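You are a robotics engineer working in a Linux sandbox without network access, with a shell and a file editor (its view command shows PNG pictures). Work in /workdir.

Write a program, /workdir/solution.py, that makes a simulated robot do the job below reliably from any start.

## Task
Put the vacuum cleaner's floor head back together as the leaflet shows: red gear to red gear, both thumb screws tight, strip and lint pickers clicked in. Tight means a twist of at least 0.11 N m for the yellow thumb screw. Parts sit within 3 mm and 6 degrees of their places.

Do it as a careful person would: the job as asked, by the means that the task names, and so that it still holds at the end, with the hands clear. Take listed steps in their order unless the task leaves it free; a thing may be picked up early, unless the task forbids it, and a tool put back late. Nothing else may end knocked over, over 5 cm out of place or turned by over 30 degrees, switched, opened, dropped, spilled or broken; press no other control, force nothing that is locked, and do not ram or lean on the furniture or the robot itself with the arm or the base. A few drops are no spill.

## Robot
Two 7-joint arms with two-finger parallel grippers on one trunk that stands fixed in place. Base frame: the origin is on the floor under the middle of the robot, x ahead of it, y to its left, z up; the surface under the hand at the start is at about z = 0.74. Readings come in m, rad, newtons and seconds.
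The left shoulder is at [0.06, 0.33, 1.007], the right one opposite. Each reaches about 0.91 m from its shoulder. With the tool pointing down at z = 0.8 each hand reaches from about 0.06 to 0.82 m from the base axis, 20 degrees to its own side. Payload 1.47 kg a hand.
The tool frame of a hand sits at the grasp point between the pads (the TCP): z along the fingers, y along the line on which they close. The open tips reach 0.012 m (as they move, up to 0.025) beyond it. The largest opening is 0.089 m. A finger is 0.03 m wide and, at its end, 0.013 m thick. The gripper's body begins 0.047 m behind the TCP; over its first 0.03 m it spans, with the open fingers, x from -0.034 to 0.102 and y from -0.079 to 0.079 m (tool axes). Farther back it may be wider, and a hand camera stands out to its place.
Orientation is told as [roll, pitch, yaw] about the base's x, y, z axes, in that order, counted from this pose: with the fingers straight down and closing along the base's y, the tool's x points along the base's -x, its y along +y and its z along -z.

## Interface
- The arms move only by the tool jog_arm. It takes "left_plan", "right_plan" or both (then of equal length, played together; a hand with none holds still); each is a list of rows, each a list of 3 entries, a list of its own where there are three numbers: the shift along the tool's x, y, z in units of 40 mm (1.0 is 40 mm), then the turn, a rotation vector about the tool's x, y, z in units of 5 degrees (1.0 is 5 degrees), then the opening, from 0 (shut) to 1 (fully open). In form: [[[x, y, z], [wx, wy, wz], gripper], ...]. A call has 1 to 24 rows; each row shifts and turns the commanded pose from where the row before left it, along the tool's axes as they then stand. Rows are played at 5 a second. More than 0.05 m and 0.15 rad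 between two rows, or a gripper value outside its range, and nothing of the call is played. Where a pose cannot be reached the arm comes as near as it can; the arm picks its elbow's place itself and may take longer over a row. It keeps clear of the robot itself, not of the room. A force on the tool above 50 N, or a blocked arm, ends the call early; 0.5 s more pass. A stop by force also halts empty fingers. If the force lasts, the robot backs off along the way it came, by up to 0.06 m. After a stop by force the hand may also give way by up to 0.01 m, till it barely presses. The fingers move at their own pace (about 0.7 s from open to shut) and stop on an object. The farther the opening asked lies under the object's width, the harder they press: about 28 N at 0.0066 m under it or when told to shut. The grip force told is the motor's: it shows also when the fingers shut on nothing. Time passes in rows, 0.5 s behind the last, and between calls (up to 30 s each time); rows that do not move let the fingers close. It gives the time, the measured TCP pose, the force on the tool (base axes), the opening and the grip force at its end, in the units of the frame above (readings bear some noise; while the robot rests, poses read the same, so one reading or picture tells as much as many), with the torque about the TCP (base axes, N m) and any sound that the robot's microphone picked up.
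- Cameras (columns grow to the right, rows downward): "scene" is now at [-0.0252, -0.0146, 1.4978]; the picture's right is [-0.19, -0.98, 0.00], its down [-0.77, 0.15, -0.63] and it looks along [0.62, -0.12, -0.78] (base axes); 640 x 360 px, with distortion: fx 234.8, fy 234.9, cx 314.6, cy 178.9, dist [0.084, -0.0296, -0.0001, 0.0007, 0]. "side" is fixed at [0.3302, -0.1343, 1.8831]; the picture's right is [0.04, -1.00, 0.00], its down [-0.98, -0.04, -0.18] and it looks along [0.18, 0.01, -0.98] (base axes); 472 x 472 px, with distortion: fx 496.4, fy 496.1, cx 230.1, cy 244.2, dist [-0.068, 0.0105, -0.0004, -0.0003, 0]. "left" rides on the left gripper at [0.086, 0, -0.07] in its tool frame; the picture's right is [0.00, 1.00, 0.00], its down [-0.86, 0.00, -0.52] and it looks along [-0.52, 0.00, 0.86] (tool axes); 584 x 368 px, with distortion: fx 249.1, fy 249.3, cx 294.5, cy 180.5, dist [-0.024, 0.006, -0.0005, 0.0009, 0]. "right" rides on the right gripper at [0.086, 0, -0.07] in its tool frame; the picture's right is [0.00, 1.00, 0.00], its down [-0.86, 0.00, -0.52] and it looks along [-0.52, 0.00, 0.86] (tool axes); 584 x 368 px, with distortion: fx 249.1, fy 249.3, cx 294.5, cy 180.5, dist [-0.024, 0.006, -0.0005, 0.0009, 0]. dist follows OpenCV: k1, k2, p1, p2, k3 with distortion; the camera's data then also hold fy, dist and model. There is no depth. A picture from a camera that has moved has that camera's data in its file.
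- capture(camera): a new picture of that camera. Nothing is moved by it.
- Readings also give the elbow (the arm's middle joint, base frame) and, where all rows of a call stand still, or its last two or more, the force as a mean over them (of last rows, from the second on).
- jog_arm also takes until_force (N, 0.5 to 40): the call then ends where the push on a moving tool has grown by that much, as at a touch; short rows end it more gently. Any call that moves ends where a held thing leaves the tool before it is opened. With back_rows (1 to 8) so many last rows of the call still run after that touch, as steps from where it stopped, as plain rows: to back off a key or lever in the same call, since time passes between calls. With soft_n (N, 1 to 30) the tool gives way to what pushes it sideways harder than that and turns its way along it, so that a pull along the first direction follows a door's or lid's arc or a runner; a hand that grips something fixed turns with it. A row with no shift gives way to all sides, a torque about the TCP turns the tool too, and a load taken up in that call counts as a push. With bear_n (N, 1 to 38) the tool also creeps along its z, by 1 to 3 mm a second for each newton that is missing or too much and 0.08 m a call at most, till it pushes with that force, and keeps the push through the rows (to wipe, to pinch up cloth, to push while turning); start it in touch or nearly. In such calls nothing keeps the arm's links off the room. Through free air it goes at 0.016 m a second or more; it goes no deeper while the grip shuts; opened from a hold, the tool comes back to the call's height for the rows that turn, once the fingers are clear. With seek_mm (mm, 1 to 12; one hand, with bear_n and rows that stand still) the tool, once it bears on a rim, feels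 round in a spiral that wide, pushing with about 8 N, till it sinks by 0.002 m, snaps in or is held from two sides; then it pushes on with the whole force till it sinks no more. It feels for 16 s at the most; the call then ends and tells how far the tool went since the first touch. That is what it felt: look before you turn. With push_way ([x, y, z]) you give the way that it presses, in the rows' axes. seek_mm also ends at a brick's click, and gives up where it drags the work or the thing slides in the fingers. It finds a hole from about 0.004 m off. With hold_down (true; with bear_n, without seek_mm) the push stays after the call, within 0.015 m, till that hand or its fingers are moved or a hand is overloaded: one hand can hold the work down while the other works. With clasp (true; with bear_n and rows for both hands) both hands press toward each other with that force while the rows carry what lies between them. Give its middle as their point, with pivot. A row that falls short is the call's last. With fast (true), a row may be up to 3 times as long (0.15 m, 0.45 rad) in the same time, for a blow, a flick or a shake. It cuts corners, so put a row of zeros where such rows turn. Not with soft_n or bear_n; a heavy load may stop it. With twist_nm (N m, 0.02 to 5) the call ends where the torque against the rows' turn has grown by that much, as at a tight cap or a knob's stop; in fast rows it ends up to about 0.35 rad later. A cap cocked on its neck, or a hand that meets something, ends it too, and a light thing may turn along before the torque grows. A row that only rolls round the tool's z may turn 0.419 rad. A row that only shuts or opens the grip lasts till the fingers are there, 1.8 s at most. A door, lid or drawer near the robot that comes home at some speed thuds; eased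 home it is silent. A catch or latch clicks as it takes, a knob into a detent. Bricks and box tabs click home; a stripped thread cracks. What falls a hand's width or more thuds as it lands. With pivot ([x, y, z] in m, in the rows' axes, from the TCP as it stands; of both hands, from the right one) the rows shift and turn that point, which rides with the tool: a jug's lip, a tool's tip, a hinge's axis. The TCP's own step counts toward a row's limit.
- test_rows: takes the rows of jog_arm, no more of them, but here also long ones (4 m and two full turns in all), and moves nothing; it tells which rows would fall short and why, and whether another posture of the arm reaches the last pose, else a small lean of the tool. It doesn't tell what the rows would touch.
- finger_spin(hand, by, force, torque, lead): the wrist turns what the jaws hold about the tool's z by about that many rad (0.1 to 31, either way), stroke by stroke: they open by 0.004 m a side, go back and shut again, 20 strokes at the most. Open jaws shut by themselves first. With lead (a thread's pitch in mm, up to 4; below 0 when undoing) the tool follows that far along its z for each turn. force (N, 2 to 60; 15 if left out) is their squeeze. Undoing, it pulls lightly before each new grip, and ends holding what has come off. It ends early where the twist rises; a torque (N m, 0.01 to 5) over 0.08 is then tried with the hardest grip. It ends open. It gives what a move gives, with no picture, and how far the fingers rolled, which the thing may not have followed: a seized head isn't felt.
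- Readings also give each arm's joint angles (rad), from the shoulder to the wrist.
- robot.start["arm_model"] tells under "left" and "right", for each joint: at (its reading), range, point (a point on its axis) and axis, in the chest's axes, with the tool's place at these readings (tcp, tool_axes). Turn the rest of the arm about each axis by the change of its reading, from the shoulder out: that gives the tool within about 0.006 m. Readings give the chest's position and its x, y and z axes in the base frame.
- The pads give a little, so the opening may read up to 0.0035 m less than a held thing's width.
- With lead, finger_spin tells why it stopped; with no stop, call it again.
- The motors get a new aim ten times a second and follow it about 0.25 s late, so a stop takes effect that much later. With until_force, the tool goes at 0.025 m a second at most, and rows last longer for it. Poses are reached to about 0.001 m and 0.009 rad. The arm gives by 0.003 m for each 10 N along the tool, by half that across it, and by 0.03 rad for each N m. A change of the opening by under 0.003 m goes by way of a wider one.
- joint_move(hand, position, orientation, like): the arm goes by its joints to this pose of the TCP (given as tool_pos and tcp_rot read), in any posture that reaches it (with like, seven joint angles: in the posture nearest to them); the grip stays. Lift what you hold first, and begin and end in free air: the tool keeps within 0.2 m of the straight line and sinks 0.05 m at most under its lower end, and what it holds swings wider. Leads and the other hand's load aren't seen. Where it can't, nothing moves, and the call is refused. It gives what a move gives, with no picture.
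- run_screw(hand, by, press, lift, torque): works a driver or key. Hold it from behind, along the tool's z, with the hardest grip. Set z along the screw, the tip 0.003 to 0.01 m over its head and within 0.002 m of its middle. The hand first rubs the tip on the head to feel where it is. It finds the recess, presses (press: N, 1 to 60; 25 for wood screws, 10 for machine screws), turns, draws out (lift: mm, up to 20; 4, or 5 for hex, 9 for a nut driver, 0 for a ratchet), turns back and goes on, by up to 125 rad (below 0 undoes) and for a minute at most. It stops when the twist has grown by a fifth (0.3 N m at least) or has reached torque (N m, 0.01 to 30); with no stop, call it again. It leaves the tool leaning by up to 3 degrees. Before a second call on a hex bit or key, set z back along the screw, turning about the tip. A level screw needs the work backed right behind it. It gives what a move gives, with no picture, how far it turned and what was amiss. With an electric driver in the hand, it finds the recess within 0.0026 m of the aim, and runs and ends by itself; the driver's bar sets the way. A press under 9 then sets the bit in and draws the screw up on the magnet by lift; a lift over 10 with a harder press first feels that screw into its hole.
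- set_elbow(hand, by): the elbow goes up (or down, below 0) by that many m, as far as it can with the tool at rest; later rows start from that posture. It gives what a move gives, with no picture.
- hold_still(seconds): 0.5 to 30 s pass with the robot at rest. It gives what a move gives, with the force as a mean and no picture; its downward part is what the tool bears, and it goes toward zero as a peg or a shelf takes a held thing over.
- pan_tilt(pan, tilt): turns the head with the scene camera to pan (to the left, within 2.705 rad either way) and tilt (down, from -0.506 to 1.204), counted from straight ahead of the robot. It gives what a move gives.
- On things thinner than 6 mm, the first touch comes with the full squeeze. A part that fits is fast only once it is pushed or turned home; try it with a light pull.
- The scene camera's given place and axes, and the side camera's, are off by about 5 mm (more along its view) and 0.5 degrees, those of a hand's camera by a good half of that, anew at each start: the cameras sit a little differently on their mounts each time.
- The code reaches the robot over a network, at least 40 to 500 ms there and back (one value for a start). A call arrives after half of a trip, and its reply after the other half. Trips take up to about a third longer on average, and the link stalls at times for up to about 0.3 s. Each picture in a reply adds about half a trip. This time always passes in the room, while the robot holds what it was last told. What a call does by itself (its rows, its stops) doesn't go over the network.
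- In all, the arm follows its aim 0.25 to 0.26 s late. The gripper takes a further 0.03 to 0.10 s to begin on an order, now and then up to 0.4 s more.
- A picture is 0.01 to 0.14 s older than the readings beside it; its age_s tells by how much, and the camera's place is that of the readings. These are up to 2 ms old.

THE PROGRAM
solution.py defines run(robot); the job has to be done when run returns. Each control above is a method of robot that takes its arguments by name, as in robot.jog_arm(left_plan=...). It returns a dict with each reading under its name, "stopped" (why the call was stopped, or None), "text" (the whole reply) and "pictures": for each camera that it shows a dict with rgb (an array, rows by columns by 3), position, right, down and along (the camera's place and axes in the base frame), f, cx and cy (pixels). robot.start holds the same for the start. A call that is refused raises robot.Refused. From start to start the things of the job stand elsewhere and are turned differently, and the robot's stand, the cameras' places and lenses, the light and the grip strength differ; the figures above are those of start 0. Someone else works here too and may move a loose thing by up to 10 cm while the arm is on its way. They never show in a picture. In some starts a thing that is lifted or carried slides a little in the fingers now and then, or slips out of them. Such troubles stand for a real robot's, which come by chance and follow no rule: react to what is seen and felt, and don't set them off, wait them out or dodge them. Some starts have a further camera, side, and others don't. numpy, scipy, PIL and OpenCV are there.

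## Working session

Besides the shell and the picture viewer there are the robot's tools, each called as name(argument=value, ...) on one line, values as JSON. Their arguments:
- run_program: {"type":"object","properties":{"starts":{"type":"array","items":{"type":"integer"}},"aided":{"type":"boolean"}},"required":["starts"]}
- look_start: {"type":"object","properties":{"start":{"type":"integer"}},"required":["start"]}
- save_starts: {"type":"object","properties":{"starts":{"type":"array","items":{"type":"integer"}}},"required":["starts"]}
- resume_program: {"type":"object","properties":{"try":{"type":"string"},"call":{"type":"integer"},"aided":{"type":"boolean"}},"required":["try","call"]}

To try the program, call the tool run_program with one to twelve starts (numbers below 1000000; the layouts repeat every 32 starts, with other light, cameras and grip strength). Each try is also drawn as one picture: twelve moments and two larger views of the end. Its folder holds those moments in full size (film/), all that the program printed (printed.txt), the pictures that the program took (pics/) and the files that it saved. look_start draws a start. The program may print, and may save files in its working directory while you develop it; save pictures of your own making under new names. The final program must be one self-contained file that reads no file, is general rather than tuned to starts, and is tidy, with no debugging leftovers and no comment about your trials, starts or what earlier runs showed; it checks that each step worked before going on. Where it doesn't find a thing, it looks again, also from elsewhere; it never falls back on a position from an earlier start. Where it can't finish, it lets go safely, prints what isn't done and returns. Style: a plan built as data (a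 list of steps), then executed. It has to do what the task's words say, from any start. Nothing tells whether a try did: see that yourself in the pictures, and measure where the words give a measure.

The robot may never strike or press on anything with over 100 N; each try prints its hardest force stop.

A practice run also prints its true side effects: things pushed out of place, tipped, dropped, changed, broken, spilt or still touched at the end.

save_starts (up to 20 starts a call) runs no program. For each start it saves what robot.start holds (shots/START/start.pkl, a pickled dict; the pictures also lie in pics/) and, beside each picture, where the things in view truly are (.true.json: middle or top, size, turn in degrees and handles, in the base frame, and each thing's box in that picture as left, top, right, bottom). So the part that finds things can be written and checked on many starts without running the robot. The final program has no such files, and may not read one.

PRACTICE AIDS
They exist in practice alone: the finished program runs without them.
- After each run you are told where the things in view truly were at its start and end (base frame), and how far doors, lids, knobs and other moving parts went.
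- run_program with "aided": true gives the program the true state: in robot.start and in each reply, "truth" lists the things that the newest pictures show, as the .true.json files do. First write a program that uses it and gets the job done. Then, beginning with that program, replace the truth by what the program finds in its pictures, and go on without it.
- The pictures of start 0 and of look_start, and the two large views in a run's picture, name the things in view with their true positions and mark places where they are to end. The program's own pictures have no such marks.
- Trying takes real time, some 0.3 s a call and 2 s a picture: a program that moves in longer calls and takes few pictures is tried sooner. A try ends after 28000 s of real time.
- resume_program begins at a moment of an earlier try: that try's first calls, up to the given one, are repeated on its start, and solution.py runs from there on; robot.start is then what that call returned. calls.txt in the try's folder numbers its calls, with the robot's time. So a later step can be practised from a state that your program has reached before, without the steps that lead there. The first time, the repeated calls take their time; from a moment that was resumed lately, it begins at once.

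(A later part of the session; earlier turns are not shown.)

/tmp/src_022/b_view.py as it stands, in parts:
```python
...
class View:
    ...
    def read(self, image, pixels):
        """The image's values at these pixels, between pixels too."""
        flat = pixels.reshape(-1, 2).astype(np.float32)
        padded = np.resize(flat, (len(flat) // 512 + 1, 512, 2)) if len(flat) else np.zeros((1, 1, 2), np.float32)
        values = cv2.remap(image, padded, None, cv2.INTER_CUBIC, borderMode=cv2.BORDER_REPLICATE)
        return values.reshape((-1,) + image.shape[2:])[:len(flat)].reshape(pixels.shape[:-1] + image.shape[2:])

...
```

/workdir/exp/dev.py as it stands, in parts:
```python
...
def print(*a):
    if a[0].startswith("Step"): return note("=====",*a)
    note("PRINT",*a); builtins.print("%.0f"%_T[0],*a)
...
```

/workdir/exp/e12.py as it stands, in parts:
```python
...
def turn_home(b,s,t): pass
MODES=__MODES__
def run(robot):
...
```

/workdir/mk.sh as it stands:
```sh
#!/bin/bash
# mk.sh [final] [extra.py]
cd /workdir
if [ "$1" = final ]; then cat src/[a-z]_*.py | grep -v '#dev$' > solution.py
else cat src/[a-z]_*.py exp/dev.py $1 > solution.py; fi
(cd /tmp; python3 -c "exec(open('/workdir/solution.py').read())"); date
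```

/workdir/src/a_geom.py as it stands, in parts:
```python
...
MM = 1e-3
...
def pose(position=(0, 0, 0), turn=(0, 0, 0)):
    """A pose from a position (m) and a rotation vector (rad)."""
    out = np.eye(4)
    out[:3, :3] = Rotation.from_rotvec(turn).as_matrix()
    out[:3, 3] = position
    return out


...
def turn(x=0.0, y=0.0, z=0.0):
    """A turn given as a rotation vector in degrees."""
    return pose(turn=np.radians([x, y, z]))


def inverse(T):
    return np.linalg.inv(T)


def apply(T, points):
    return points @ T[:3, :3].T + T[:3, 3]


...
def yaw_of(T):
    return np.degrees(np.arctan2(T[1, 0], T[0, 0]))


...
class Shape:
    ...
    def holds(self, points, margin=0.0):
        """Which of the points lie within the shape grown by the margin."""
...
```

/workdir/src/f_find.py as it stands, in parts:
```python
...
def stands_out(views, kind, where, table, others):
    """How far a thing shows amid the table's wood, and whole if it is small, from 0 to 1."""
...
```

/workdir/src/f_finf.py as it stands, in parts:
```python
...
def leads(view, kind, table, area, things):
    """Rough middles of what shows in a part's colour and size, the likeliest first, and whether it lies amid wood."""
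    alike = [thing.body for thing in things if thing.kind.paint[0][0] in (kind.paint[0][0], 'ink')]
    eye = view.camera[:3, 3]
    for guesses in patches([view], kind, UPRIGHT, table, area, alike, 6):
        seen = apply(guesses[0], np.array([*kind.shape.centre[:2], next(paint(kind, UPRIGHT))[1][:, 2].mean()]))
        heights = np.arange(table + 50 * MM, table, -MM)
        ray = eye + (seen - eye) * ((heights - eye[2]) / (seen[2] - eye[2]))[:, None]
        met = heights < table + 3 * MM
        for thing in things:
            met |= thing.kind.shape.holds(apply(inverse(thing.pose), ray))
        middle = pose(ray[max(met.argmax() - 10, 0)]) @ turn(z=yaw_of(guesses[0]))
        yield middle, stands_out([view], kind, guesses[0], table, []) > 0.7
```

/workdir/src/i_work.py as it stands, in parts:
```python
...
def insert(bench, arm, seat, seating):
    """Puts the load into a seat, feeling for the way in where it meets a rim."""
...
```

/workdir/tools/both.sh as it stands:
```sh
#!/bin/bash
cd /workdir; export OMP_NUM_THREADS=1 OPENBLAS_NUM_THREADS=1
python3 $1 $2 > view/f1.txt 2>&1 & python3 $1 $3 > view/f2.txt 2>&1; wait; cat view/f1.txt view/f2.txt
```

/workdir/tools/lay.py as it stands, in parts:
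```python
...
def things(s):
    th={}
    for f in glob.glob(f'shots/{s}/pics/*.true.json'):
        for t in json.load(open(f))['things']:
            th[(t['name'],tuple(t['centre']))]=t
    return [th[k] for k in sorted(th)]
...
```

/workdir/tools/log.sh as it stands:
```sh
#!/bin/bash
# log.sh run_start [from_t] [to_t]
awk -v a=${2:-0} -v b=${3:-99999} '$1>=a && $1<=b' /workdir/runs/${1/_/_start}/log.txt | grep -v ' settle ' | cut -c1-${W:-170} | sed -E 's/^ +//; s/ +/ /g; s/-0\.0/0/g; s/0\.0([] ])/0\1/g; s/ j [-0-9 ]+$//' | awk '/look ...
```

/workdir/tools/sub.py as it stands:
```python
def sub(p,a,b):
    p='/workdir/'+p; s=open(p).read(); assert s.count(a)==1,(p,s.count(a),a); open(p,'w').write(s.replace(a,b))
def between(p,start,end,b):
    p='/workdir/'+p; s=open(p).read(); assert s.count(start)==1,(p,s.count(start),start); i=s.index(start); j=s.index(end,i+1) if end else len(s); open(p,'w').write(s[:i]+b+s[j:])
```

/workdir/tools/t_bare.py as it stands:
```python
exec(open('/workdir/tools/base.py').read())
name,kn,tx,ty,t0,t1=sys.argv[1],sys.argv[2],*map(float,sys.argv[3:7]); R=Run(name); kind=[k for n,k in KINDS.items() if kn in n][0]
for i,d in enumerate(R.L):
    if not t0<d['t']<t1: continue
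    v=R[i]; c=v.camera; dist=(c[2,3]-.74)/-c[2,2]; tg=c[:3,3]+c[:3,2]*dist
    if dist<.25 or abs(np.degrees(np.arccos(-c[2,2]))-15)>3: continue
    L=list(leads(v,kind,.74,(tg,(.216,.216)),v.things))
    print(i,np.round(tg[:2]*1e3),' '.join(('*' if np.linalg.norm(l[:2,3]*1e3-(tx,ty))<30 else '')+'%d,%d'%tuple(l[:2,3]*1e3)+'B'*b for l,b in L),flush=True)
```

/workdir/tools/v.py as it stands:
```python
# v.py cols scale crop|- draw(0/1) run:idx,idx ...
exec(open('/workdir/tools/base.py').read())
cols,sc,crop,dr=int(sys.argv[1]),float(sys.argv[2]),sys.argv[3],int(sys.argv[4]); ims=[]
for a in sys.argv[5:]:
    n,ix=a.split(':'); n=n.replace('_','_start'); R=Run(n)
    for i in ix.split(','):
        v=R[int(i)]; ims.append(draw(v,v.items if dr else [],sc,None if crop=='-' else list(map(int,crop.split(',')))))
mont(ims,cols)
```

```bash
cd /workdir; export OMP_NUM_THREADS=1
python3 - <<'E'
exec(open('tools/sub.py').read())
between('src/f_finf.py',"        met = heights < table + 3 * MM","        yield middle,",'''        met, near = (np.any([thing.kind.shape.holds(apply(inverse(thing.pose), ray), margin) for thing in things],
                            axis=0) for margin in (0.0, 5 * MM))
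        middle = pose(ray[max((met | (heights < table + 3 * MM)).argmax() - 10, 0)]) @ turn(z=yaw_of(guesses[0]))
''')
sub('src/f_finf.py',"yield middle, stands_out(","yield middle, not near.any() and stands_out(")
sub('tools/t_bare.py',"if kn in n][0]","if n.endswith(kn)][0]")
E
grep -n "def holds" -A8 src/a_geom.py
tools/both.sh tools/t_bare.py "026_start77 block 829 -43 110 2510" "025_start37 wheel 665 -210 410 1660"
```

```text
178:    def holds(self, points, margin=0.0):
179-        """Which of the points lie within the shape grown by the margin."""
180-        inside = np.zeros(len(points), bool)
181-        for solid, middle, half in zip(self.solids, self.middle, self.half):
182-            if solid.filled:
183-                unit = (points - middle) / np.maximum(half + margin, 1e-9)
184-                within = (np.abs(unit) <= 1).all(axis=1)
185-                if solid.axis is not None:
186-                    within &= (np.delete(unit, solid.axis, axis=1) ** 2).sum(axis=1) <= 1
12 [ 614. -602.] 835,-427 395,-650B 622,-602 444,-550 680,-613 837,-498
13 [ 539. -640.] 397,-678B 619,-604 708,-505 322,-675 442,-552 313,-850
22 [ 628. -608.] 404,-659B 841,-500 618,-601 445,-552 681,-614 401,-829B
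35 [ 692. -435.] 828,-222 593,-587 842,-495 713,-498 833,-280 836,-345
48 [ 697. -396.] 836,-404 619,-594 828,-214 711,-500 840,-480 656,-479
55 [ 640. -596.] 834,-400 841,-500 622,-601 835,-420 710,-505 447,-552
56 [ 540. -401.] 510,-306 397,-513B 653,-514 588,-587 624,-475 608,-537
66 [ 507. -304.] 506,-303 395,-449B 592,-457 292,-444 448,-523
79 [ 538. -401.] 511,-303 396,-515B 652,-511 586,-587 440,-545 605,-537
91 [ 636. -539.] 834,-387 629,-602 841,-489 673,-615 446,-550 834,-366
107 [ 538. -640.] 396,-680B 619,-604 708,-504 441,-551 313,-852 494,-567
114 [ 643. -596.] 835,-395 842,-500 622,-602 835,-411 711,-505 839,-449
115 [ 538. -400.] 511,-305 395,-515B 651,-508 586,-586 440,-544 622,-468
131 [ 697. -396.] 836,-405 622,-595 827,-212 711,-501 840,-478 656,-480
132 [ 338. -640.] 351,-503 114,-565 225,-675 497,-570 380,-804 434,-552
142 [ 338. -400.] 500,-304 326,-337 310,-219 364,-512 433,-534 318,-504
143 [ 540. -161.] 507,-294 395,-359B 626,19
150 [ 682. -176.] 516,-294 829,-251 640,15 828,-182
161 [ 697. -256.] 516,-299 *826,-41B 828,-232 824,-100 748,-294 664,-475
33 [ 543. -116.] 529,-275 667,-179B 448,-75 529,-285
40 [ 543. -161.] *664,-202B 531,-275 *672,-199B 447,-81 531,-285 *655,-202B
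44 [540.  80.] 622,87 528,-37 609,-41B 573,212B 473,-45 613,85
54 [ 685. -175.] 536,-277 846,-146 *668,-211B 596,-163 690,-388 850,-194
58 [ 341. -160.] 212,-70 441,-102 220,-73 450,-153 441,-95 207,-62
65 [661. 109.] 840,-101 629,87 839,-91 842,-111 739,0 677,244B
69 [340.  79.] 210,112 510,-37 326,259 222,110 406,198B 199,112
73 [ 540. -401.] 531,-294 489,-492 *668,-208B 707,-428 638,-500 694,-471
80 [ 701. -398.] 695,-394 495,-511 876,-426 735,-487 863,-293 605,-426
87 [ 343. -402.] 522,-295 475,-499 456,-216 522,-286 469,-307
94 [541. 321.] 512,456B 358,370 656,243B
104 [701. 321.] 672,455B 815,243B
111 [340. 320.] 154,432 215,259 157,377 143,443 366,405 203,259
112 [ 541. -642.] 488,-524 731,-497 507,-561 609,-554 488,-505 656,-529
122 [ 645. -599.] 497,-528 697,-409 872,-436 734,-496 569,-579 614,-552
123 [ 341. -643.] 478,-520 494,-552 478,-512 170,-667
```

```bash
cd /workdir; export OMP_NUM_THREADS=1
sed -i 's/table, area, alike, 6):/table, area, alike, 12):/' src/f_finf.py; python3 tools/t_bare.py 026_start77 block 829 -43 2050 2510;  python3 tools/v.py 3 1 - 0 026_77:143,150,161
```

```text
142 [ 338. -400.] 500,-304 326,-337 310,-219 364,-512 433,-534 318,-504 251,-504 332,-372 318,-453 459,-432 157,-469
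143 [ 540. -161.] 507,-294 395,-359B 626,19
150 [ 682. -176.] 516,-294 829,-251 640,15 828,-182
161 [ 697. -256.] 516,-299 *826,-41B 828,-232 824,-100 748,-294 664,-475 834,-304 831,-250 835,-325
```

View /workdir/view/a.png

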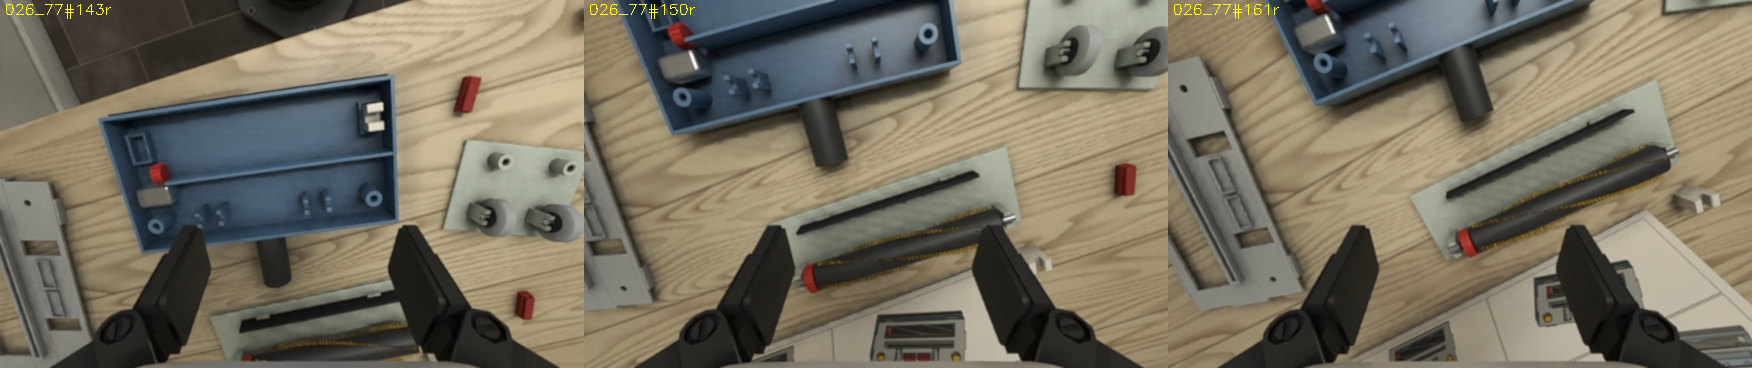

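```bash
cd /workdir; export OMP_NUM_THREADS=1
cat > tools/mkexp.py <<'E'
# mkexp.py "88:4,5:5" "77:1:" ...
import sys; sys.path.insert(0,'/workdir/tools'); import lay
M={}
for a in sys.argv[1:]:
    s,st,dr=a.split(':'); c=[t for t in lay.things(int(s)%32) if 'housing' in t['name']][0]['centre']
    M[(round(c[0]*1e3),round(c[1]*1e3))]=tuple(tuple(int(x) for x in v.split(',') if x) for v in (st,dr))
print(M); open('/workdir/exp/x.py','w').write(open('/workdir/exp/e12.py').read().replace('__MODES__',repr(M)))
E
python3 tools/mkexp.py 88:4,5:5 89:4,5:5 90:4,5:5 92:4,5:5 77:1:1 93:1:1 95:1,3:1,3 69:3:3; ./mk.sh exp/x.py
```

```text
{(489, -52): ((4, 5), (5,)), (562, -68): ((4, 5), (5,)), (555, -100): ((4, 5), (5,)), (543, -168): ((4, 5), (5,)), (540, -195): ((1,), (1,)), (569, -153): ((1,), (1,)), (492, -115): ((1, 3), (1, 3)), (533, -177): ((3,), (3,))}
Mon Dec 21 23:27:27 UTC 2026
```

run_program(starts=[88,89,90,92,77,93,95,69], aided=true)

```text
start 88: the program ran to its end; ended at 549 s after 328 calls; force stops 0; side effects: none; picture: runs/027_start88/film.png
truly, at the start (base frame, m): vacuum head housing middle [0.489, -0.052, 0.757], turned -93.0 degrees; brush roller middle [0.7, -0.056, 0.77], turned -88.0 degrees; sole plate middle [0.518, -0.383, 0.749], turned -25.0 degrees; white bearing block middle [0.386, 0.177, 0.755], turned -136.0 degrees; grey wheel middle [0.619, 0.308, 0.768], turned -88.0 degrees; white bearing block middle [0.432, 0.123, 0.755], turned -98.0 degrees; grey wheel middle [0.622, 0.239, 0.768], turned -88.0 degrees; rubber strip middle [0.649, -0.058, 0.754], turned -88.0 degrees; yellow thumb screw middle [0.497, 0.126, 0.752], turned -92.0 degrees; red lint picker middle [0.402, 0.298, 0.747], turned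 154.0 degrees; yellow thumb screw middle [0.625, 0.129, 0.752], turned -163.0 degrees; red lint picker middle [0.701, 0.205, 0.747], turned 4.0 degrees; wheel holder middle [0.597, 0.273, 0.755], turned -88.0 degrees; roller stand middle [0.679, -0.057, 0.756], turned -88.0 degrees
truly, at the end (base frame, m): vacuum head housing middle [0.49, -0.051, 0.757], turned -93.0 degrees; brush roller middle [0.7, -0.056, 0.77], turned -88.0 degrees; sole plate middle [0.462, -0.049, 0.776], turned -93.0 degrees; white bearing block middle [0.386, 0.177, 0.755], turned -136.0 degrees; grey wheel middle [0.619, 0.308, 0.768], turned -88.0 degrees; white bearing block middle [0.432, 0.123, 0.755], turned -98.0 degrees; grey wheel middle [0.622, 0.239, 0.768], turned -88.0 degrees; rubber strip middle [0.649, -0.058, 0.754], turned -88.0 degrees; yellow thumb screw middle [0.509, 0.059, 0.781], turned -95.0 degrees; red lint picker middle [0.402, 0.298, 0.747], turned 154.0 degrees; yellow thumb screw middle [0.498, -0.162, 0.781], turned -166.0 degrees; red lint picker middle [0.701, 0.205, 0.747], turned 4.0 degrees
291   the left hand was held up on its way: let go in practice
381   the left hand was held up on its way: let go in practice
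542 all done

start 89: the program ran to its end; ended at 622 s after 365 calls; force stops 0; side effects: none; picture: runs/027_start89/film.png
truly, at the start (base frame, m): vacuum head housing middle [0.562, -0.068, 0.757], turned -91.0 degrees; brush roller middle [0.762, -0.041, 0.77], turned -93.0 degrees; sole plate middle [0.626, -0.425, 0.749], turned -46.0 degrees; white bearing block middle [0.48, 0.189, 0.755], turned -103.0 degrees; grey wheel middle [0.681, 0.259, 0.768], turned -101.0 degrees; white bearing block middle [0.507, 0.328, 0.755], turned 176.0 degrees; grey wheel middle [0.667, 0.19, 0.768], turned -101.0 degrees; rubber strip middle [0.71, -0.039, 0.754], turned -93.0 degrees; yellow thumb screw middle [0.414, 0.196, 0.752], turned 44.0 degrees; red lint picker middle [0.559, 0.119, 0.747], turned -5.0 degrees; yellow thumb screw middle [0.764, 0.207, 0.752], turned 129.0 degrees; red lint picker middle [0.482, 0.113, 0.747], turned -159.0 degrees; wheel holder middle [0.651, 0.229, 0.755], turned -101.0 degrees; roller stand middle [0.74, -0.04, 0.756], turned -93.0 degrees
truly, at the end (base frame, m): vacuum head housing middle [0.564, -0.067, 0.757], turned -91.0 degrees; brush roller middle [0.762, -0.041, 0.77], turned -93.0 degrees; sole plate middle [0.536, -0.067, 0.776], turned -91.0 degrees; white bearing block middle [0.48, 0.189, 0.755], turned -103.0 degrees; grey wheel middle [0.681, 0.259, 0.768], turned -101.0 degrees; white bearing block middle [0.507, 0.328, 0.755], turned 176.0 degrees; grey wheel middle [0.667, 0.19, 0.768], turned -101.0 degrees; rubber strip middle [0.71, -0.039, 0.754], turned -93.0 degrees; yellow thumb screw middle [0.575, -0.178, 0.781], turned 78.0 degrees; red lint picker middle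 [0.559, 0.119, 0.747], turned -5.0 degrees; yellow thumb screw middle [0.578, 0.043, 0.781], turned -109.0 degrees; red lint picker middle [0.482, 0.113, 0.747], turned -159.0 degrees
264   the right hand was held up on its way: let go in practice
341   the left hand was held up on its way: let go in practice
616 all done

start 90: the program ran to its end; ended at 634 s after 392 calls; force stops 0; side effects: none; picture: runs/027_start90/film.png
truly, at the start (base frame, m): vacuum head housing middle [0.555, -0.1, 0.757], turned -90.0 degrees; brush roller middle [0.772, -0.095, 0.77], turned -89.0 degrees; sole plate middle [0.628, -0.45, 0.749], turned 55.0 degrees; white bearing block middle [0.497, 0.095, 0.755], turned 135.0 degrees; grey wheel middle [0.65, 0.186, 0.768], turned -95.0 degrees; white bearing block middle [0.495, 0.157, 0.755], turned 160.0 degrees; grey wheel middle [0.643, 0.116, 0.768], turned -95.0 degrees; rubber strip middle [0.721, -0.096, 0.754], turned -89.0 degrees; yellow thumb screw middle [0.751, 0.098, 0.752], turned -127.0 degrees; red lint picker middle [0.44, 0.075, 0.747], turned -98.0 degrees; yellow thumb screw middle [0.716, 0.301, 0.752], turned -42.0 degrees; red lint picker middle [0.766, 0.221, 0.747], turned -80.0 degrees; wheel holder middle [0.623, 0.153, 0.755], turned -95.0 degrees
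truly, at the end (base frame, m): vacuum head housing middle [0.559, -0.101, 0.757], turned -90.0 degrees; brush roller middle [0.772, -0.095, 0.77], turned -89.0 degrees; sole plate middle [0.53, -0.101, 0.776], turned -90.0 degrees; white bearing block middle [0.497, 0.095, 0.755], turned 135.0 degrees; grey wheel middle [0.65, 0.186, 0.768], turned -95.0 degrees; white bearing block middle [0.495, 0.157, 0.755], turned 160.0 degrees; grey wheel middle [0.643, 0.116, 0.768], turned -95.0 degrees; rubber strip middle [0.721, -0.096, 0.754], turned -89.0 degrees; yellow thumb screw middle [0.571, 0.01, 0.781], turned -126.0 degrees; red lint picker middle [0.44, 0.075, 0.747], turned -98.0 degrees; yellow thumb screw middle [0.572, -0.212, 0.781], turned -25.0 degrees; red lint picker middle [0.766, 0.221, 0.747], turned -80.0 degrees
227   the left hand was held up on its way: let go in practice
300   the left hand was held up on its way: let go in practice
631 all done

start 92: the program ran to its end; ended at 785 s after 451 calls; force stops 0; side effects: none; picture: runs/027_start92/film.png
truly, at the start (base frame, m): vacuum head housing middle [0.543, -0.168, 0.757], turned -88.0 degrees; brush roller middle [0.764, -0.189, 0.77], turned -86.0 degrees; sole plate middle [0.546, -0.473, 0.749], turned 89.0 degrees; white bearing block middle [0.476, 0.276, 0.755], turned 132.0 degrees; grey wheel middle [0.703, 0.12, 0.768], turned -94.0 degrees; white bearing block middle [0.557, 0.108, 0.755], turned -124.0 degrees; grey wheel middle [0.699, 0.05, 0.768], turned -94.0 degrees; rubber strip middle [0.713, -0.193, 0.754], turned -86.0 degrees; yellow thumb screw middle [0.728, 0.218, 0.752], turned -94.0 degrees; red lint picker middle [0.493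, 0.116, 0.747], turned -58.0 degrees; yellow thumb screw middle [0.771, 0.097, 0.752], turned -136.0 degrees; red lint picker middle [0.591, 0.249, 0.747], turned 57.0 degrees; roller stand middle [0.743, -0.19, 0.756], turned -86.0 degrees; wheel holder middle [0.678, 0.086, 0.755], turned -94.0 degrees
truly, at the end (base frame, m): vacuum head housing middle [0.544, -0.169, 0.757], turned -88.0 degrees; brush roller middle [0.764, -0.189, 0.77], turned -86.0 degrees; sole plate middle [0.516, -0.171, 0.776], turned -88.0 degrees; white bearing block middle [0.476, 0.276, 0.755], turned 132.0 degrees; grey wheel middle [0.703, 0.12, 0.768], turned -94.0 degrees; white bearing block middle [0.557, 0.108, 0.755], turned -124.0 degrees; grey wheel middle [0.699, 0.05, 0.768], turned -94.0 degrees; rubber strip middle [0.713, -0.193, 0.754], turned -86.0 degrees; yellow thumb screw middle [0.561, -0.28, 0.781], turned -154.0 degrees; red lint picker middle [0.493, 0.116, 0.747], turned -58.0 degrees; yellow thumb screw middle [0.554, -0.058, 0.781], turned -134.0 degrees; red lint picker middle [0.591, 0.249, 0.747], turned 57.0 degrees
230   the left hand was held up on its way: let go in practice
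309   the right hand was held up on its way: let go in practice
776 all done

start 77: the program ran to its end; ended at 1505 s after 651 calls; force stops 0; side effects: none; picture: runs/027_start77/film.png
truly, at the start (base frame, m): vacuum head housing middle [0.54, -0.195, 0.757], turned -98.0 degrees; brush roller middle [0.755, -0.179, 0.77], turned -92.0 degrees; sole plate middle [0.576, -0.524, 0.749], turned -16.0 degrees; white bearing block middle [0.679, 0.205, 0.755], turned 50.0 degrees; grey wheel middle [0.653, 0.096, 0.768], turned -111.0 degrees; white bearing block middle [0.829, -0.043, 0.755], turned 175.0 degrees; grey wheel middle [0.627, 0.031, 0.768], turned -111.0 degrees; rubber strip middle [0.703, -0.177, 0.754], turned -92.0 degrees; yellow thumb screw middle [0.457, 0.15, 0.752], turned 93.0 degrees; red lint picker middle [0.776, 0.076, 0.747], turned -9.0 degrees; yellow thumb screw middle [0.519, 0.193, 0.752], turned -13.0 degrees; red lint picker middle [0.499, 0.029, 0.747], turned -24.0 degrees; wheel holder middle [0.618, 0.072, 0.755], turned -111.0 degrees; roller stand middle [0.733, -0.178, 0.756], turned -92.0 degrees
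truly, at the end (base frame, m): vacuum head housing middle [0.54, -0.195, 0.757], turned -98.0 degrees; brush roller middle [0.755, -0.179, 0.77], turned -92.0 degrees; sole plate middle [0.576, -0.524, 0.749], turned -16.0 degrees; white bearing block middle [0.554, 0.113, 0.747], turned -133.0 degrees; grey wheel middle [0.653, 0.096, 0.768], turned -111.0 degrees; white bearing block middle [0.829, -0.043, 0.755], turned 175.0 degrees; grey wheel middle [0.627, 0.031, 0.768], turned -111.0 degrees; rubber strip middle [0.703, -0.177, 0.754], turned -92.0 degrees; yellow thumb screw middle [0.457, 0.15, 0.752], turned 93.0 degrees; red lint picker middle [0.776, 0.076, 0.747], turned -9.0 degrees; yellow thumb screw middle [0.519, 0.193, 0.752], turned -13.0 degrees; red lint picker middle [0.499, 0.029, 0.747], turned -24.0 degrees
429   the left hand was held up on its way: let go in practice
1486   the left hand was held up on its way: let go in practice
1501   dev time cap
1501 Not done: bearing blocks into their sockets

start 93: the program ran to its end; ended at 525 s after 293 calls; force stops 0; side effects: none; picture: runs/027_start93/film.png
truly, at the start (base frame, m): vacuum head housing middle [0.569, -0.153, 0.757], turned -89.0 degrees; brush roller middle [0.757, -0.15, 0.77], turned -90.0 degrees; sole plate middle [0.639, -0.488, 0.749], turned -105.0 degrees; white bearing block middle [0.637, 0.302, 0.755], turned -17.0 degrees; grey wheel middle [0.667, 0.162, 0.768], turned -90.0 degrees; white bearing block middle [0.586, 0.249, 0.755], turned 89.0 degrees; grey wheel middle [0.667, 0.092, 0.768], turned -90.0 degrees; rubber strip middle [0.705, -0.15, 0.754], turned -90.0 degrees; yellow thumb screw middle [0.747, 0.182,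 0.752], turned 112.0 degrees; red lint picker middle [0.533, 0.048, 0.747], turned -138.0 degrees; yellow thumb screw middle [0.461, 0.039, 0.752], turned 89.0 degrees; red lint picker middle [0.502, 0.122, 0.747], turned 96.0 degrees; wheel holder middle [0.644, 0.126, 0.755], turned -90.0 degrees; roller stand middle [0.735, -0.15, 0.756], turned -90.0 degrees
truly, at the end (base frame, m): vacuum head housing middle [0.569, -0.153, 0.757], turned -89.0 degrees; brush roller middle [0.757, -0.15, 0.77], turned -90.0 degrees; sole plate middle [0.639, -0.488, 0.749], turned -105.0 degrees; white bearing block middle [0.506, -0.271, 0.759], turned 90.0 degrees; grey wheel middle [0.667, 0.162, 0.768], turned -90.0 degrees; white bearing block middle [0.502, -0.037, 0.759], turned 91.0 degrees; grey wheel middle [0.667, 0.092, 0.768], turned -90.0 degrees; rubber strip middle [0.705, -0.15, 0.754], turned -90.0 degrees; yellow thumb screw middle [0.747, 0.182, 0.752], turned 112.0 degrees; red lint picker middle [0.533, 0.048, 0.747], turned -138.0 degrees; yellow thumb screw middle [0.461, 0.039, 0.752], turned 89.0 degrees; red lint picker middle [0.502, 0.122, 0.747], turned 96.0 degrees
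167   the left hand was held up on its way: stopped in row 16 (left hand): the held thing left the tool; the commanded pose is now the measured one
262   the left hand was held up on its way: let go in practice
519 all done

start 95: the program ran to its end; ended at 1512 s after 942 calls; force stops 0; side effects: none; picture: runs/027_start95/film.png
truly, at the start (base frame, m): vacuum head housing middle [0.492, -0.115, 0.757], turned -96.0 degrees; brush roller middle [0.723, -0.096, 0.77], turned -86.0 degrees; sole plate middle [0.566, -0.428, 0.749], turned -10.0 degrees; white bearing block middle [0.407, 0.103, 0.755], turned 135.0 degrees; grey wheel middle [0.652, 0.21, 0.768], turned -92.0 degrees; white bearing block middle [0.532, 0.166, 0.755], turned 96.0 degrees; grey wheel middle [0.65, 0.14, 0.768], turned -92.0 degrees; rubber strip middle [0.672, -0.1, 0.754], turned -86.0 degrees; yellow thumb screw middle [0.484, 0.341, 0.752], turned -8.0 degrees; red lint picker middle [0.439, 0.237, 0.747], turned -45.0 degrees; yellow thumb screw middle [0.534, 0.106, 0.752], turned 121.0 degrees; red lint picker middle [0.499, 0.291, 0.747], turned -125.0 degrees; wheel holder middle [0.628, 0.176, 0.755], turned -92.0 degrees; roller stand middle [0.702, -0.098, 0.756], turned -86.0 degrees
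truly, at the end (base frame, m): vacuum head housing middle [0.493, -0.114, 0.757], turned -96.0 degrees; brush roller middle [0.723, -0.096, 0.77], turned -86.0 degrees; sole plate middle [0.566, -0.428, 0.749], turned -10.0 degrees; white bearing block middle [0.441, 0.009, 0.759], turned 85.0 degrees; grey wheel middle [0.57, 0.029, 0.753], turned -95.0 degrees; white bearing block middle [0.417, -0.224, 0.759], turned -96.0 degrees; grey wheel middle [0.566, -0.011, 0.753], turned 21.0 degrees; rubber strip middle [0.672, -0.1, 0.754], turned -86.0 degrees; yellow thumb screw middle [0.484, 0.341, 0.752], turned -8.0 degrees; red lint picker middle [0.439, 0.237, 0.747], turned -45.0 degrees; yellow thumb screw middle [0.534, 0.106, 0.752], turned 121.0 degrees; red lint picker middle [0.499, 0.291, 0.747], turned -125.0 degrees
202   the left hand was held up on its way: let go in practice
317   the right hand was held up on its way: let go in practice
444   the left hand was held up on its way: let go in practice
1007   the left hand was held up on its way: let go in practice
1503   dev time cap
1503 Not done: wheels into their forks

start 69: the program ran to its end; ended at 1505 s after 739 calls; force stops 0; side effects: none; picture: runs/027_start69/film.png
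truly, at the start (base frame, m): vacuum head housing middle [0.533, -0.177, 0.757], turned -82.0 degrees; brush roller middle [0.761, -0.131, 0.77], turned -96.0 degrees; sole plate middle [0.615, -0.497, 0.749], turned -150.0 degrees; white bearing block middle [0.771, 0.163, 0.755], turned -25.0 degrees; grey wheel middle [0.64, 0.157, 0.768], turned -95.0 degrees; white bearing block middle [0.463, 0.199, 0.755], turned 164.0 degrees; grey wheel middle [0.633, 0.088, 0.768], turned -95.0 degrees; rubber strip middle [0.71, -0.125, 0.754], turned -96.0 degrees; yellow thumb screw middle [0.541, 0.261, 0.752], turned 58.0 degrees; red lint picker middle [0.706, 0.178, 0.747], turned 78.0 degrees; yellow thumb screw middle [0.586, 0.254, 0.752], turned 27.0 degrees; red lint picker middle [0.475, 0.135, 0.747], turned 50.0 degrees; wheel holder middle [0.613, 0.125, 0.755], turned -95.0 degrees
truly, at the end (base frame, m): vacuum head housing middle [0.533, -0.177, 0.757], turned -82.0 degrees; brush roller middle [0.761, -0.131, 0.77], turned -96.0 degrees; sole plate middle [0.615, -0.497, 0.749], turned -150.0 degrees; white bearing block middle [0.771, 0.163, 0.755], turned -25.0 degrees; grey wheel middle [0.516, -0.09, 0.757], turned -17.0 degrees; white bearing block middle [0.463, 0.199, 0.755], turned 164.0 degrees; grey wheel middle [0.554, -0.229, 0.77], turned -82.0 degrees; rubber strip middle [0.71, -0.125, 0.754], turned -96.0 degrees; yellow thumb screw middle [0.541, 0.261, 0.752], turned 58.0 degrees; red lint picker middle [0.706, 0.178, 0.747], turned 78.0 degrees; yellow thumb screw middle [0.586, 0.254, 0.752], turned 27.0 degrees; red lint picker middle [0.475, 0.135, 0.747], turned 50.0 degrees
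161   the left hand was held up on its way: let go in practice
267   the left hand was held up on its way: let go in practice
1502   dev time cap
1502 Not done: wheels into their forks
```

```bash
cd /workdir; cat > tools/k.sh <<'E'
#!/bin/bash
/workdir/tools/log.sh $1 $2 $3 | grep -E "${K:-admit|doubt|TAKE|TUMBLE|DRAG|LETGO|DROPPED|PRINT|inspect}" | sed -E 's/(#[0-9]+[lr] )*(#[0-9]+[lr] )/\2/; s/bearing |thumb |lint |rubber |brush |sole //' | cut -c1-${C:-115}
E
chmod +x tools/k.sh; for s in 88 89 90 92; do echo == $s; K="admit|doubt|TUMBLE|DRAG" tools/k.sh 027_$s 200; done; echo == 77; tools/k.sh 027_77 108
```

```text
== 88
323.6 admit screw [580.5 0 763.8][-150.9 -98.1 0] 0.72
323.6 TUMBLE 179 100
421.9 admit screw [606.2 -156.4 742.1][22.2 -55.3 39.9] 0.61
== 89
294.3 admit screw [534.9 -82.6 787.6][113.6 -21.7 117.0] 0.65
383.7 admit screw [663.1 136.0 751.2][6.2 -89.8 6.2] 0.51
383.7 TUMBLE 88 0
== 90
269.1 admit screw [623.0 212.3 732.5][-1.3 -2.8 -51.2] 0.69
340 admit screw [573.1 44.3 751.2][-98.7 -44.2 -98.7] 0.71
397.7 TUMBLE 89 40
512.6 admit screw [513.1 292.9 751.2][-73.2 -66.7 -73.2] 0.62
== 92
268.5 admit screw [649.2 93.0 745.6][1.8 -1.6 95.1] 0.86
338.8 admit screw [594.4 -121.7 751.2][71.0 -68.2 71.0] 0.65
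394.9 DRAG screw left [19.1 11.0 0] lean 15
469.1 admit screw [600.5 -116.7 744.2][43.3 -54.3 68.3] 0.64
469.1 DRAG screw right [19.1 11.0 0] lean 0
539.4 admit screw [597.2 -120.7 751.2][86.2 -56.5 86.2] 0.78
539.4 DRAG screw right [15.6 15.6 0] lean 0
611.2 admit screw [603.6 -116.6 751.2][87.5 -55.4 87.5] 0.72
611.2 DRAG screw right [11.0 19.1 0] lean 0
682.3 admit screw [608.5 -110 742.1][58.3 -33.5 108.8] 0.63
== 77
122.3 admit plate [576.0 -524.3 740][0 0 -15.8] 0.65
122.3 admit roller stand [732.0 -178.2 740][0 0 -92.2] 0.50
122.3 admit wheel holder [617.5 71.6 740][0 0 -111.2] 0.50
122.3 admit roller [754.3 -179.3 770][0 0 -91.9] nest 0.68
122.3 admit strip [706.6 -177.2 745.0][0 0 -92.1] nest 0.50
122.3 admit wheel [627.1 30.6 768.0][0 0 -110.9] nest 0.80
122.3 admit wheel [652.0 95.3 768.0][0 0 -110.6] nest 0.75
122.3 admit screw [456.1 149.8 740][0 0 0] 0.65
122.3 admit screw [517.9 193.2 740][0 0 0] 0.64
122.3 admit picker [775.1 75.6 740][0 0 171.2] 0.63
122.3 admit picker [498.9 28.6 740][0 0 156.8] 0.61
122.3 admit block [678.2 205.1 740][0 0 50.4] 0.50
122.3 doubt block [806.8 -52.3 740][0 0 109.4] 0.42
#15r 183.9 doubt block [590.2 123.9 744.7][0 0 158.6] 0.31
#18r 220.9 doubt block [838.9 -432.5 740][0 0 73.5] 0.28
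#20r 246.6 doubt block [441.5 -529.7 740][0 0 164.4] 0.34
#25r 307.4 doubt block [632.9 -604.1 740][0 0 78.4] 0.29
#27r 332.3 doubt block [610 -602.8 740][0 0 77.3] 0.38
#28r 341.0 doubt block [496.7 -571.1 740][0 0 72.9] 0.32
#32r 373.9 inspect block [829.8 -45.2 752.0][0 0 100]
373.9 admit block [828.9 -42.7 739.7][0 0 -4.4] 0.61
373.9 TAKE block left cost 0.5 lean 0 w 24 [678.2 205.1 740][0 0 50.4]
426.4 LETGO block [592.8 77.9 799.7][0.1 -0.1 65.2]
429.1 PRINT the left hand was held up on its way: let go in practice
429.1 DROPPED block [592.1 75.8 860][-96.9 151.5 0.2]
#39l 476.1 inspect block [607.5 94.0 754.0][0 0 60]
476.1 doubt block [603.0 92.6 745.5][-0.8 0.1 68.4] 0.48
#42l 528.2 inspect block [654.8 94.7 790][0 0 20]
#45l 580.2 inspect block [629.7 28.4 790][0 0 140]
#50l 647.2 inspect block [556.6 38.0 754.0][0 0 160]
#54r 709.5 inspect block [396.3 -358.6 752.0][0 0 0]
#58l 768.7 inspect block [593.6 148.1 754.0][0 0 160]
#61l 821.3 inspect block [419.8 337.9 752.0][0 0 80]
#66r 891.4 inspect block [624.5 -4.3 754.0][0 0 80]
891.4 doubt block [605.5 33.3 803.2][99.2 80.4 15.1] 0.22
#69r 946.9 inspect block [609.3 25.1 778.0][0 0 160]
#73l 1015.9 inspect block [673.4 124.1 754.0][0 0 80]
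#76l 1070.3 inspect block [802.7 249.2 752.0][0 0 40]
#79l 1119.2 inspect block [781.2 502.0 752.0][0 0 0]
1119.2 doubt block [744.8 499.1 772.3][-103.1 108.3 -17.8] 0.20
#85r 1199.5 inspect block [397.8 -512.2 752.0][0 0 0]
1199.5 doubt block [383.1 -543.3 751.1][-56.8 -13.3 -7.1] 0.26
#88r 1251.0 inspect block [397.8 -614.4 752.0][0 0 0]
#94r 1319.0 inspect block [398.6 -680.9 752.0][0 0 0]
#97r 1367.7 inspect block [398.6 -726.6 752.0][0 0 0]
#99r 1410.6 doubt block [603.0 92.6 745.5][-0.8 0.1 68.4] 0.48
#102l 1440.3 inspect block [602.9 92.8 760.5][0 0 68.4]
1440.3 admit block [603.1 92.7 745.4][-0.6 0 68.5] 0.47
1440.3 TAKE block left cost 0.8 lean 1 w 24 [603.1 92.7 745.4][-0.6 0 68.5]
1483.4 LETGO block [575.2 52.4 782.3][-0.1 -0.5 -108.1]
1485.9 PRINT the left hand was held up on its way: let go in practice
1485.9 DROPPED block [573.7 50.4 842.0][145.3 105.3 -0.1]
1501.2 PRINT dev time cap
1501.2 PRINT Not done: blocks into their sockets
```

```bash
cd /workdir; echo == 95; tools/k.sh 027_95 400; echo == 69; tools/k.sh 027_69 120
```

```text
== 95
414.0 TAKE wheel left cost 0.8 lean 0 w 14 [649.3 140.3 768.0][0 0 -91.1]
441.7 LETGO wheel [570.1 21.6 805.6][-23.3 -20.9 -93.7]
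443.5 PRINT the left hand was held up on its way: let go in practice
443.5 DROPPED wheel [570.7 36.3 847.8][-8.7 -173.2 43.0]
#47r 478.7 inspect wheel [578.1 -6.5 752.0][0 0 60]
478.7 doubt wheel [575.6 -7.6 753.7][-11.1 61.7 18.4] 0.46
#50r 513.3 inspect wheel [440.6 13.6 774.0][0 0 40]
#56r 560.2 inspect wheel [342.2 -338.9 752.0][0 0 0]
#60l 600.6 inspect wheel [460.4 12.5 754.0][0 0 120]
#66l 653.6 inspect wheel [655.1 254.1 752.0][0 0 0]
#69l 685.1 inspect wheel [517.4 455.2 752.0][0 0 60]
#73l 724.7 inspect wheel [817.8 245.8 752.0][0 0 20]
724.7 doubt wheel [652.1 148.3 768.0][0 0 -92.2] nest 0.22
#76l 758.1 inspect wheel [677.3 455.3 752.0][0 0 60]
#80l 799.5 inspect wheel [455.2 245.7 752.0][0 0 0]
#84r 841.1 inspect wheel [332.5 -485.9 752.0][0 0 80]
#90r 891.7 inspect wheel [332.7 -653.0 752.0][0 0 80]
#92r 921.6 doubt wheel [575.6 -7.6 753.7][-11.1 61.7 18.4] 0.46
#95r 944.5 inspect wheel [575.6 -7.6 753.7][0 0 20.5]
944.5 admit wheel [567.1 -11.4 753.2][-13.3 65.4 20.4] 0.84
944.5 TAKE wheel left cost 0.8 lean 0 w 14 [653.5 210.8 768.0][0 0 -92.0]
1005.0 LETGO wheel [564.9 37.2 805.4][-20.9 22.8 83.7]
1006.8 PRINT the left hand was held up on its way: let go in practice
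1006.8 DROPPED wheel [565.8 53.5 847.3][151.8 -6.0 -1.8]
#102r 1036.5 inspect wheel [566.5 -7.9 772.0][0 0 20]
#105r 1068.8 inspect wheel [572.6 65.4 752.0][0 0 140]
1068.8 doubt wheel [571.2 50.1 755.5][-50.5 -49.3 -80.9] 0.39
#109r 1106.0 inspect wheel [573.4 43.8 752.0][0 0 100]
1106.0 doubt wheel [570.6 38.0 753.6][-50 -48.2 -81.9] 0.41
#112r 1139.0 inspect wheel [438.9 18.8 774.0][0 0 40]
#120l 1209.8 inspect wheel [514.7 457.8 752.0][0 0 40]
#125l 1257.2 inspect wheel [815.1 245.8 752.0][0 0 20]
1257.2 doubt wheel [651.7 147.9 768.0][0 0 -92.0] nest 0.22
#128l 1286.9 inspect wheel [677.3 455.3 752.0][0 0 60]
#132l 1325.0 inspect wheel [455.3 240.4 752.0][0 0 20]
#136r 1364.5 inspect wheel [332.2 -488.1 752.0][0 0 80]
#142r 1420 inspect wheel [332.6 -653.0 752.0][0 0 80]
#144r 1444.8 doubt wheel [570.6 38.0 753.6][-50 -48.2 -81.9] 0.41
#147l 1466.5 inspect wheel [570.6 38.0 753.6][0 0 -92.1]
1466.5 admit wheel [570.2 29.1 753.2][-49.4 53.3 75.1] 0.76
1466.5 DRAG wheel left [15.6 -15.6 0] lean 0
1502.6 PRINT dev time cap
1502.6 PRINT Not done: wheels into their forks
== 69
158.9 LETGO wheel [542.0 -111.7 827.0][-24.1 20.8 96.0]
161.2 PRINT the left hand was held up on its way: let go in practice
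161.2 DROPPED wheel [540.8 -97.1 869.5][151.5 10.8 2.5]
#18r 201.1 inspect wheel [513.4 -86.8 754.0][0 0 40]
201.1 admit wheel [512.8 -87.5 758.0][69.6 38.4 -105.9] 0.90
201.1 TAKE wheel left cost 0.7 lean 0 w 14 [632.0 88.5 768.0][0 0 -94.6]
264.5 LETGO wheel [541.1 -112.0 827.1][-20.3 -23.0 -80.6]
266.7 PRINT the left hand was held up on its way: let go in practice
266.7 DROPPED wheel [540.8 -98.1 869.0][-11.5 172.6 -43.4]
#25r 302.6 inspect wheel [553.3 -85.0 754.0][0 0 60]
302.6 doubt wheel [541.7 -90.1 774.0][-22.5 -10.5 -128.5] 0.44
#28r 334.3 inspect wheel [506.0 -88.6 777.0][0 0 20]
334.3 doubt wheel [635.2 88.2 768.0][0 0 -95.4] nest 0.32
#33r 393.7 inspect wheel [550.7 -106.0 754.0][0 0 60]
393.7 doubt wheel [541.5 -90.1 774.0][-21.8 -10.2 -128.1] 0.41
#37r 433.1 inspect wheel [597.2 -162.9 783.0][0 0 100]
#40r 470.9 inspect wheel [549.2 -129.7 757.0][0 0 60]
#44r 512.5 inspect wheel [401.3 -43.4 752.0][0 0 20]
#48l 560.8 inspect wheel [679.1 246.0 752.0][0 0 40]
560.8 doubt wheel [632.8 83.9 768.0][0 0 -95.5] nest 0.26
#52l 605.5 inspect wheel [403.7 202.3 752.0][0 0 0]
#59l 668.5 inspect wheel [652.2 242.9 752.0][0 0 40]
#62l 704.1 inspect wheel [508.8 452.4 752.0][0 0 60]
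#66l 747.3 inspect wheel [668.6 457.9 752.0][0 0 40]
#70l 790.9 inspect wheel [452.1 240.2 752.0][0 0 20]
#75r 840.6 inspect wheel [779.4 -585.6 752.0][0 0 140]
#78r 877.2 inspect wheel [562.2 -709.4 752.0][0 0 120]
#79r 897.7 doubt wheel [541.7 -90.1 774.0][-22.5 -10.5 -128.5] 0.44
#82r 921.8 inspect wheel [541.7 -90.1 774.0][0 0 -130]
921.8 admit wheel [541.7 -90.1 774.2][-8.7 18.5 49.7] 0.42
921.8 TAKE wheel right cost 7.0 lean 22 w 14 [541.7 -90.1 774.2][-8.7 18.5 49.7]
1005.2 DRAG wheel right [3.5 -3.5 0] lean 0
#92r 1076.4 inspect wheel [515.6 -86.9 754.0][0 0 0]
1076.4 admit wheel [513.9 -89.7 758.0][-8.7 -66.3 -13.2] 0.88
1076.4 DRAG wheel right [-0.3 -1.0 0] lean 0
#96r 1150.3 inspect wheel [511.2 -88.9 754.0][0 0 0]
1150.3 admit wheel [514.0 -89.8 758.2][-8.3 -66.1 -12.8] 0.87
1150.3 DRAG wheel right [1.0 0.3 0] lean 0
#100r 1224.7 inspect wheel [514.0 -89.2 754.0][0 0 0]
1224.7 admit wheel [514.8 -89.8 758.1][-9.1 -66.2 -13.8] 0.88
1224.7 DRAG wheel right [-1.3 -4.8 0] lean 15
#104r 1299.2 inspect wheel [514.9 -89.0 754.0][0 0 0]
1299.2 admit wheel [514.0 -91.7 757.9][-21.6 -64.0 -33.0] 0.87
1299.2 DRAG wheel right [-1.3 4.8 0] lean 0
#108r 1374.5 inspect wheel [514.1 -88.3 754.0][0 0 0]
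1374.5 admit wheel [515.5 -90.5 757.9][-10.5 -66.2 -15.9] 0.88
1374.5 DRAG wheel right [-1.0 -0.3 0] lean 0
#112r 1450.1 inspect wheel [512.9 -89.8 754.0][0 0 0]
1450.1 admit wheel [515.7 -90.4 758.3][-10.2 -66.0 -15.5] 0.89
1450.1 DRAG wheel right [0.7 -0.7 0] lean 0
1501.5 PRINT dev time cap
1501.5 PRINT Not done: wheels into their forks
```

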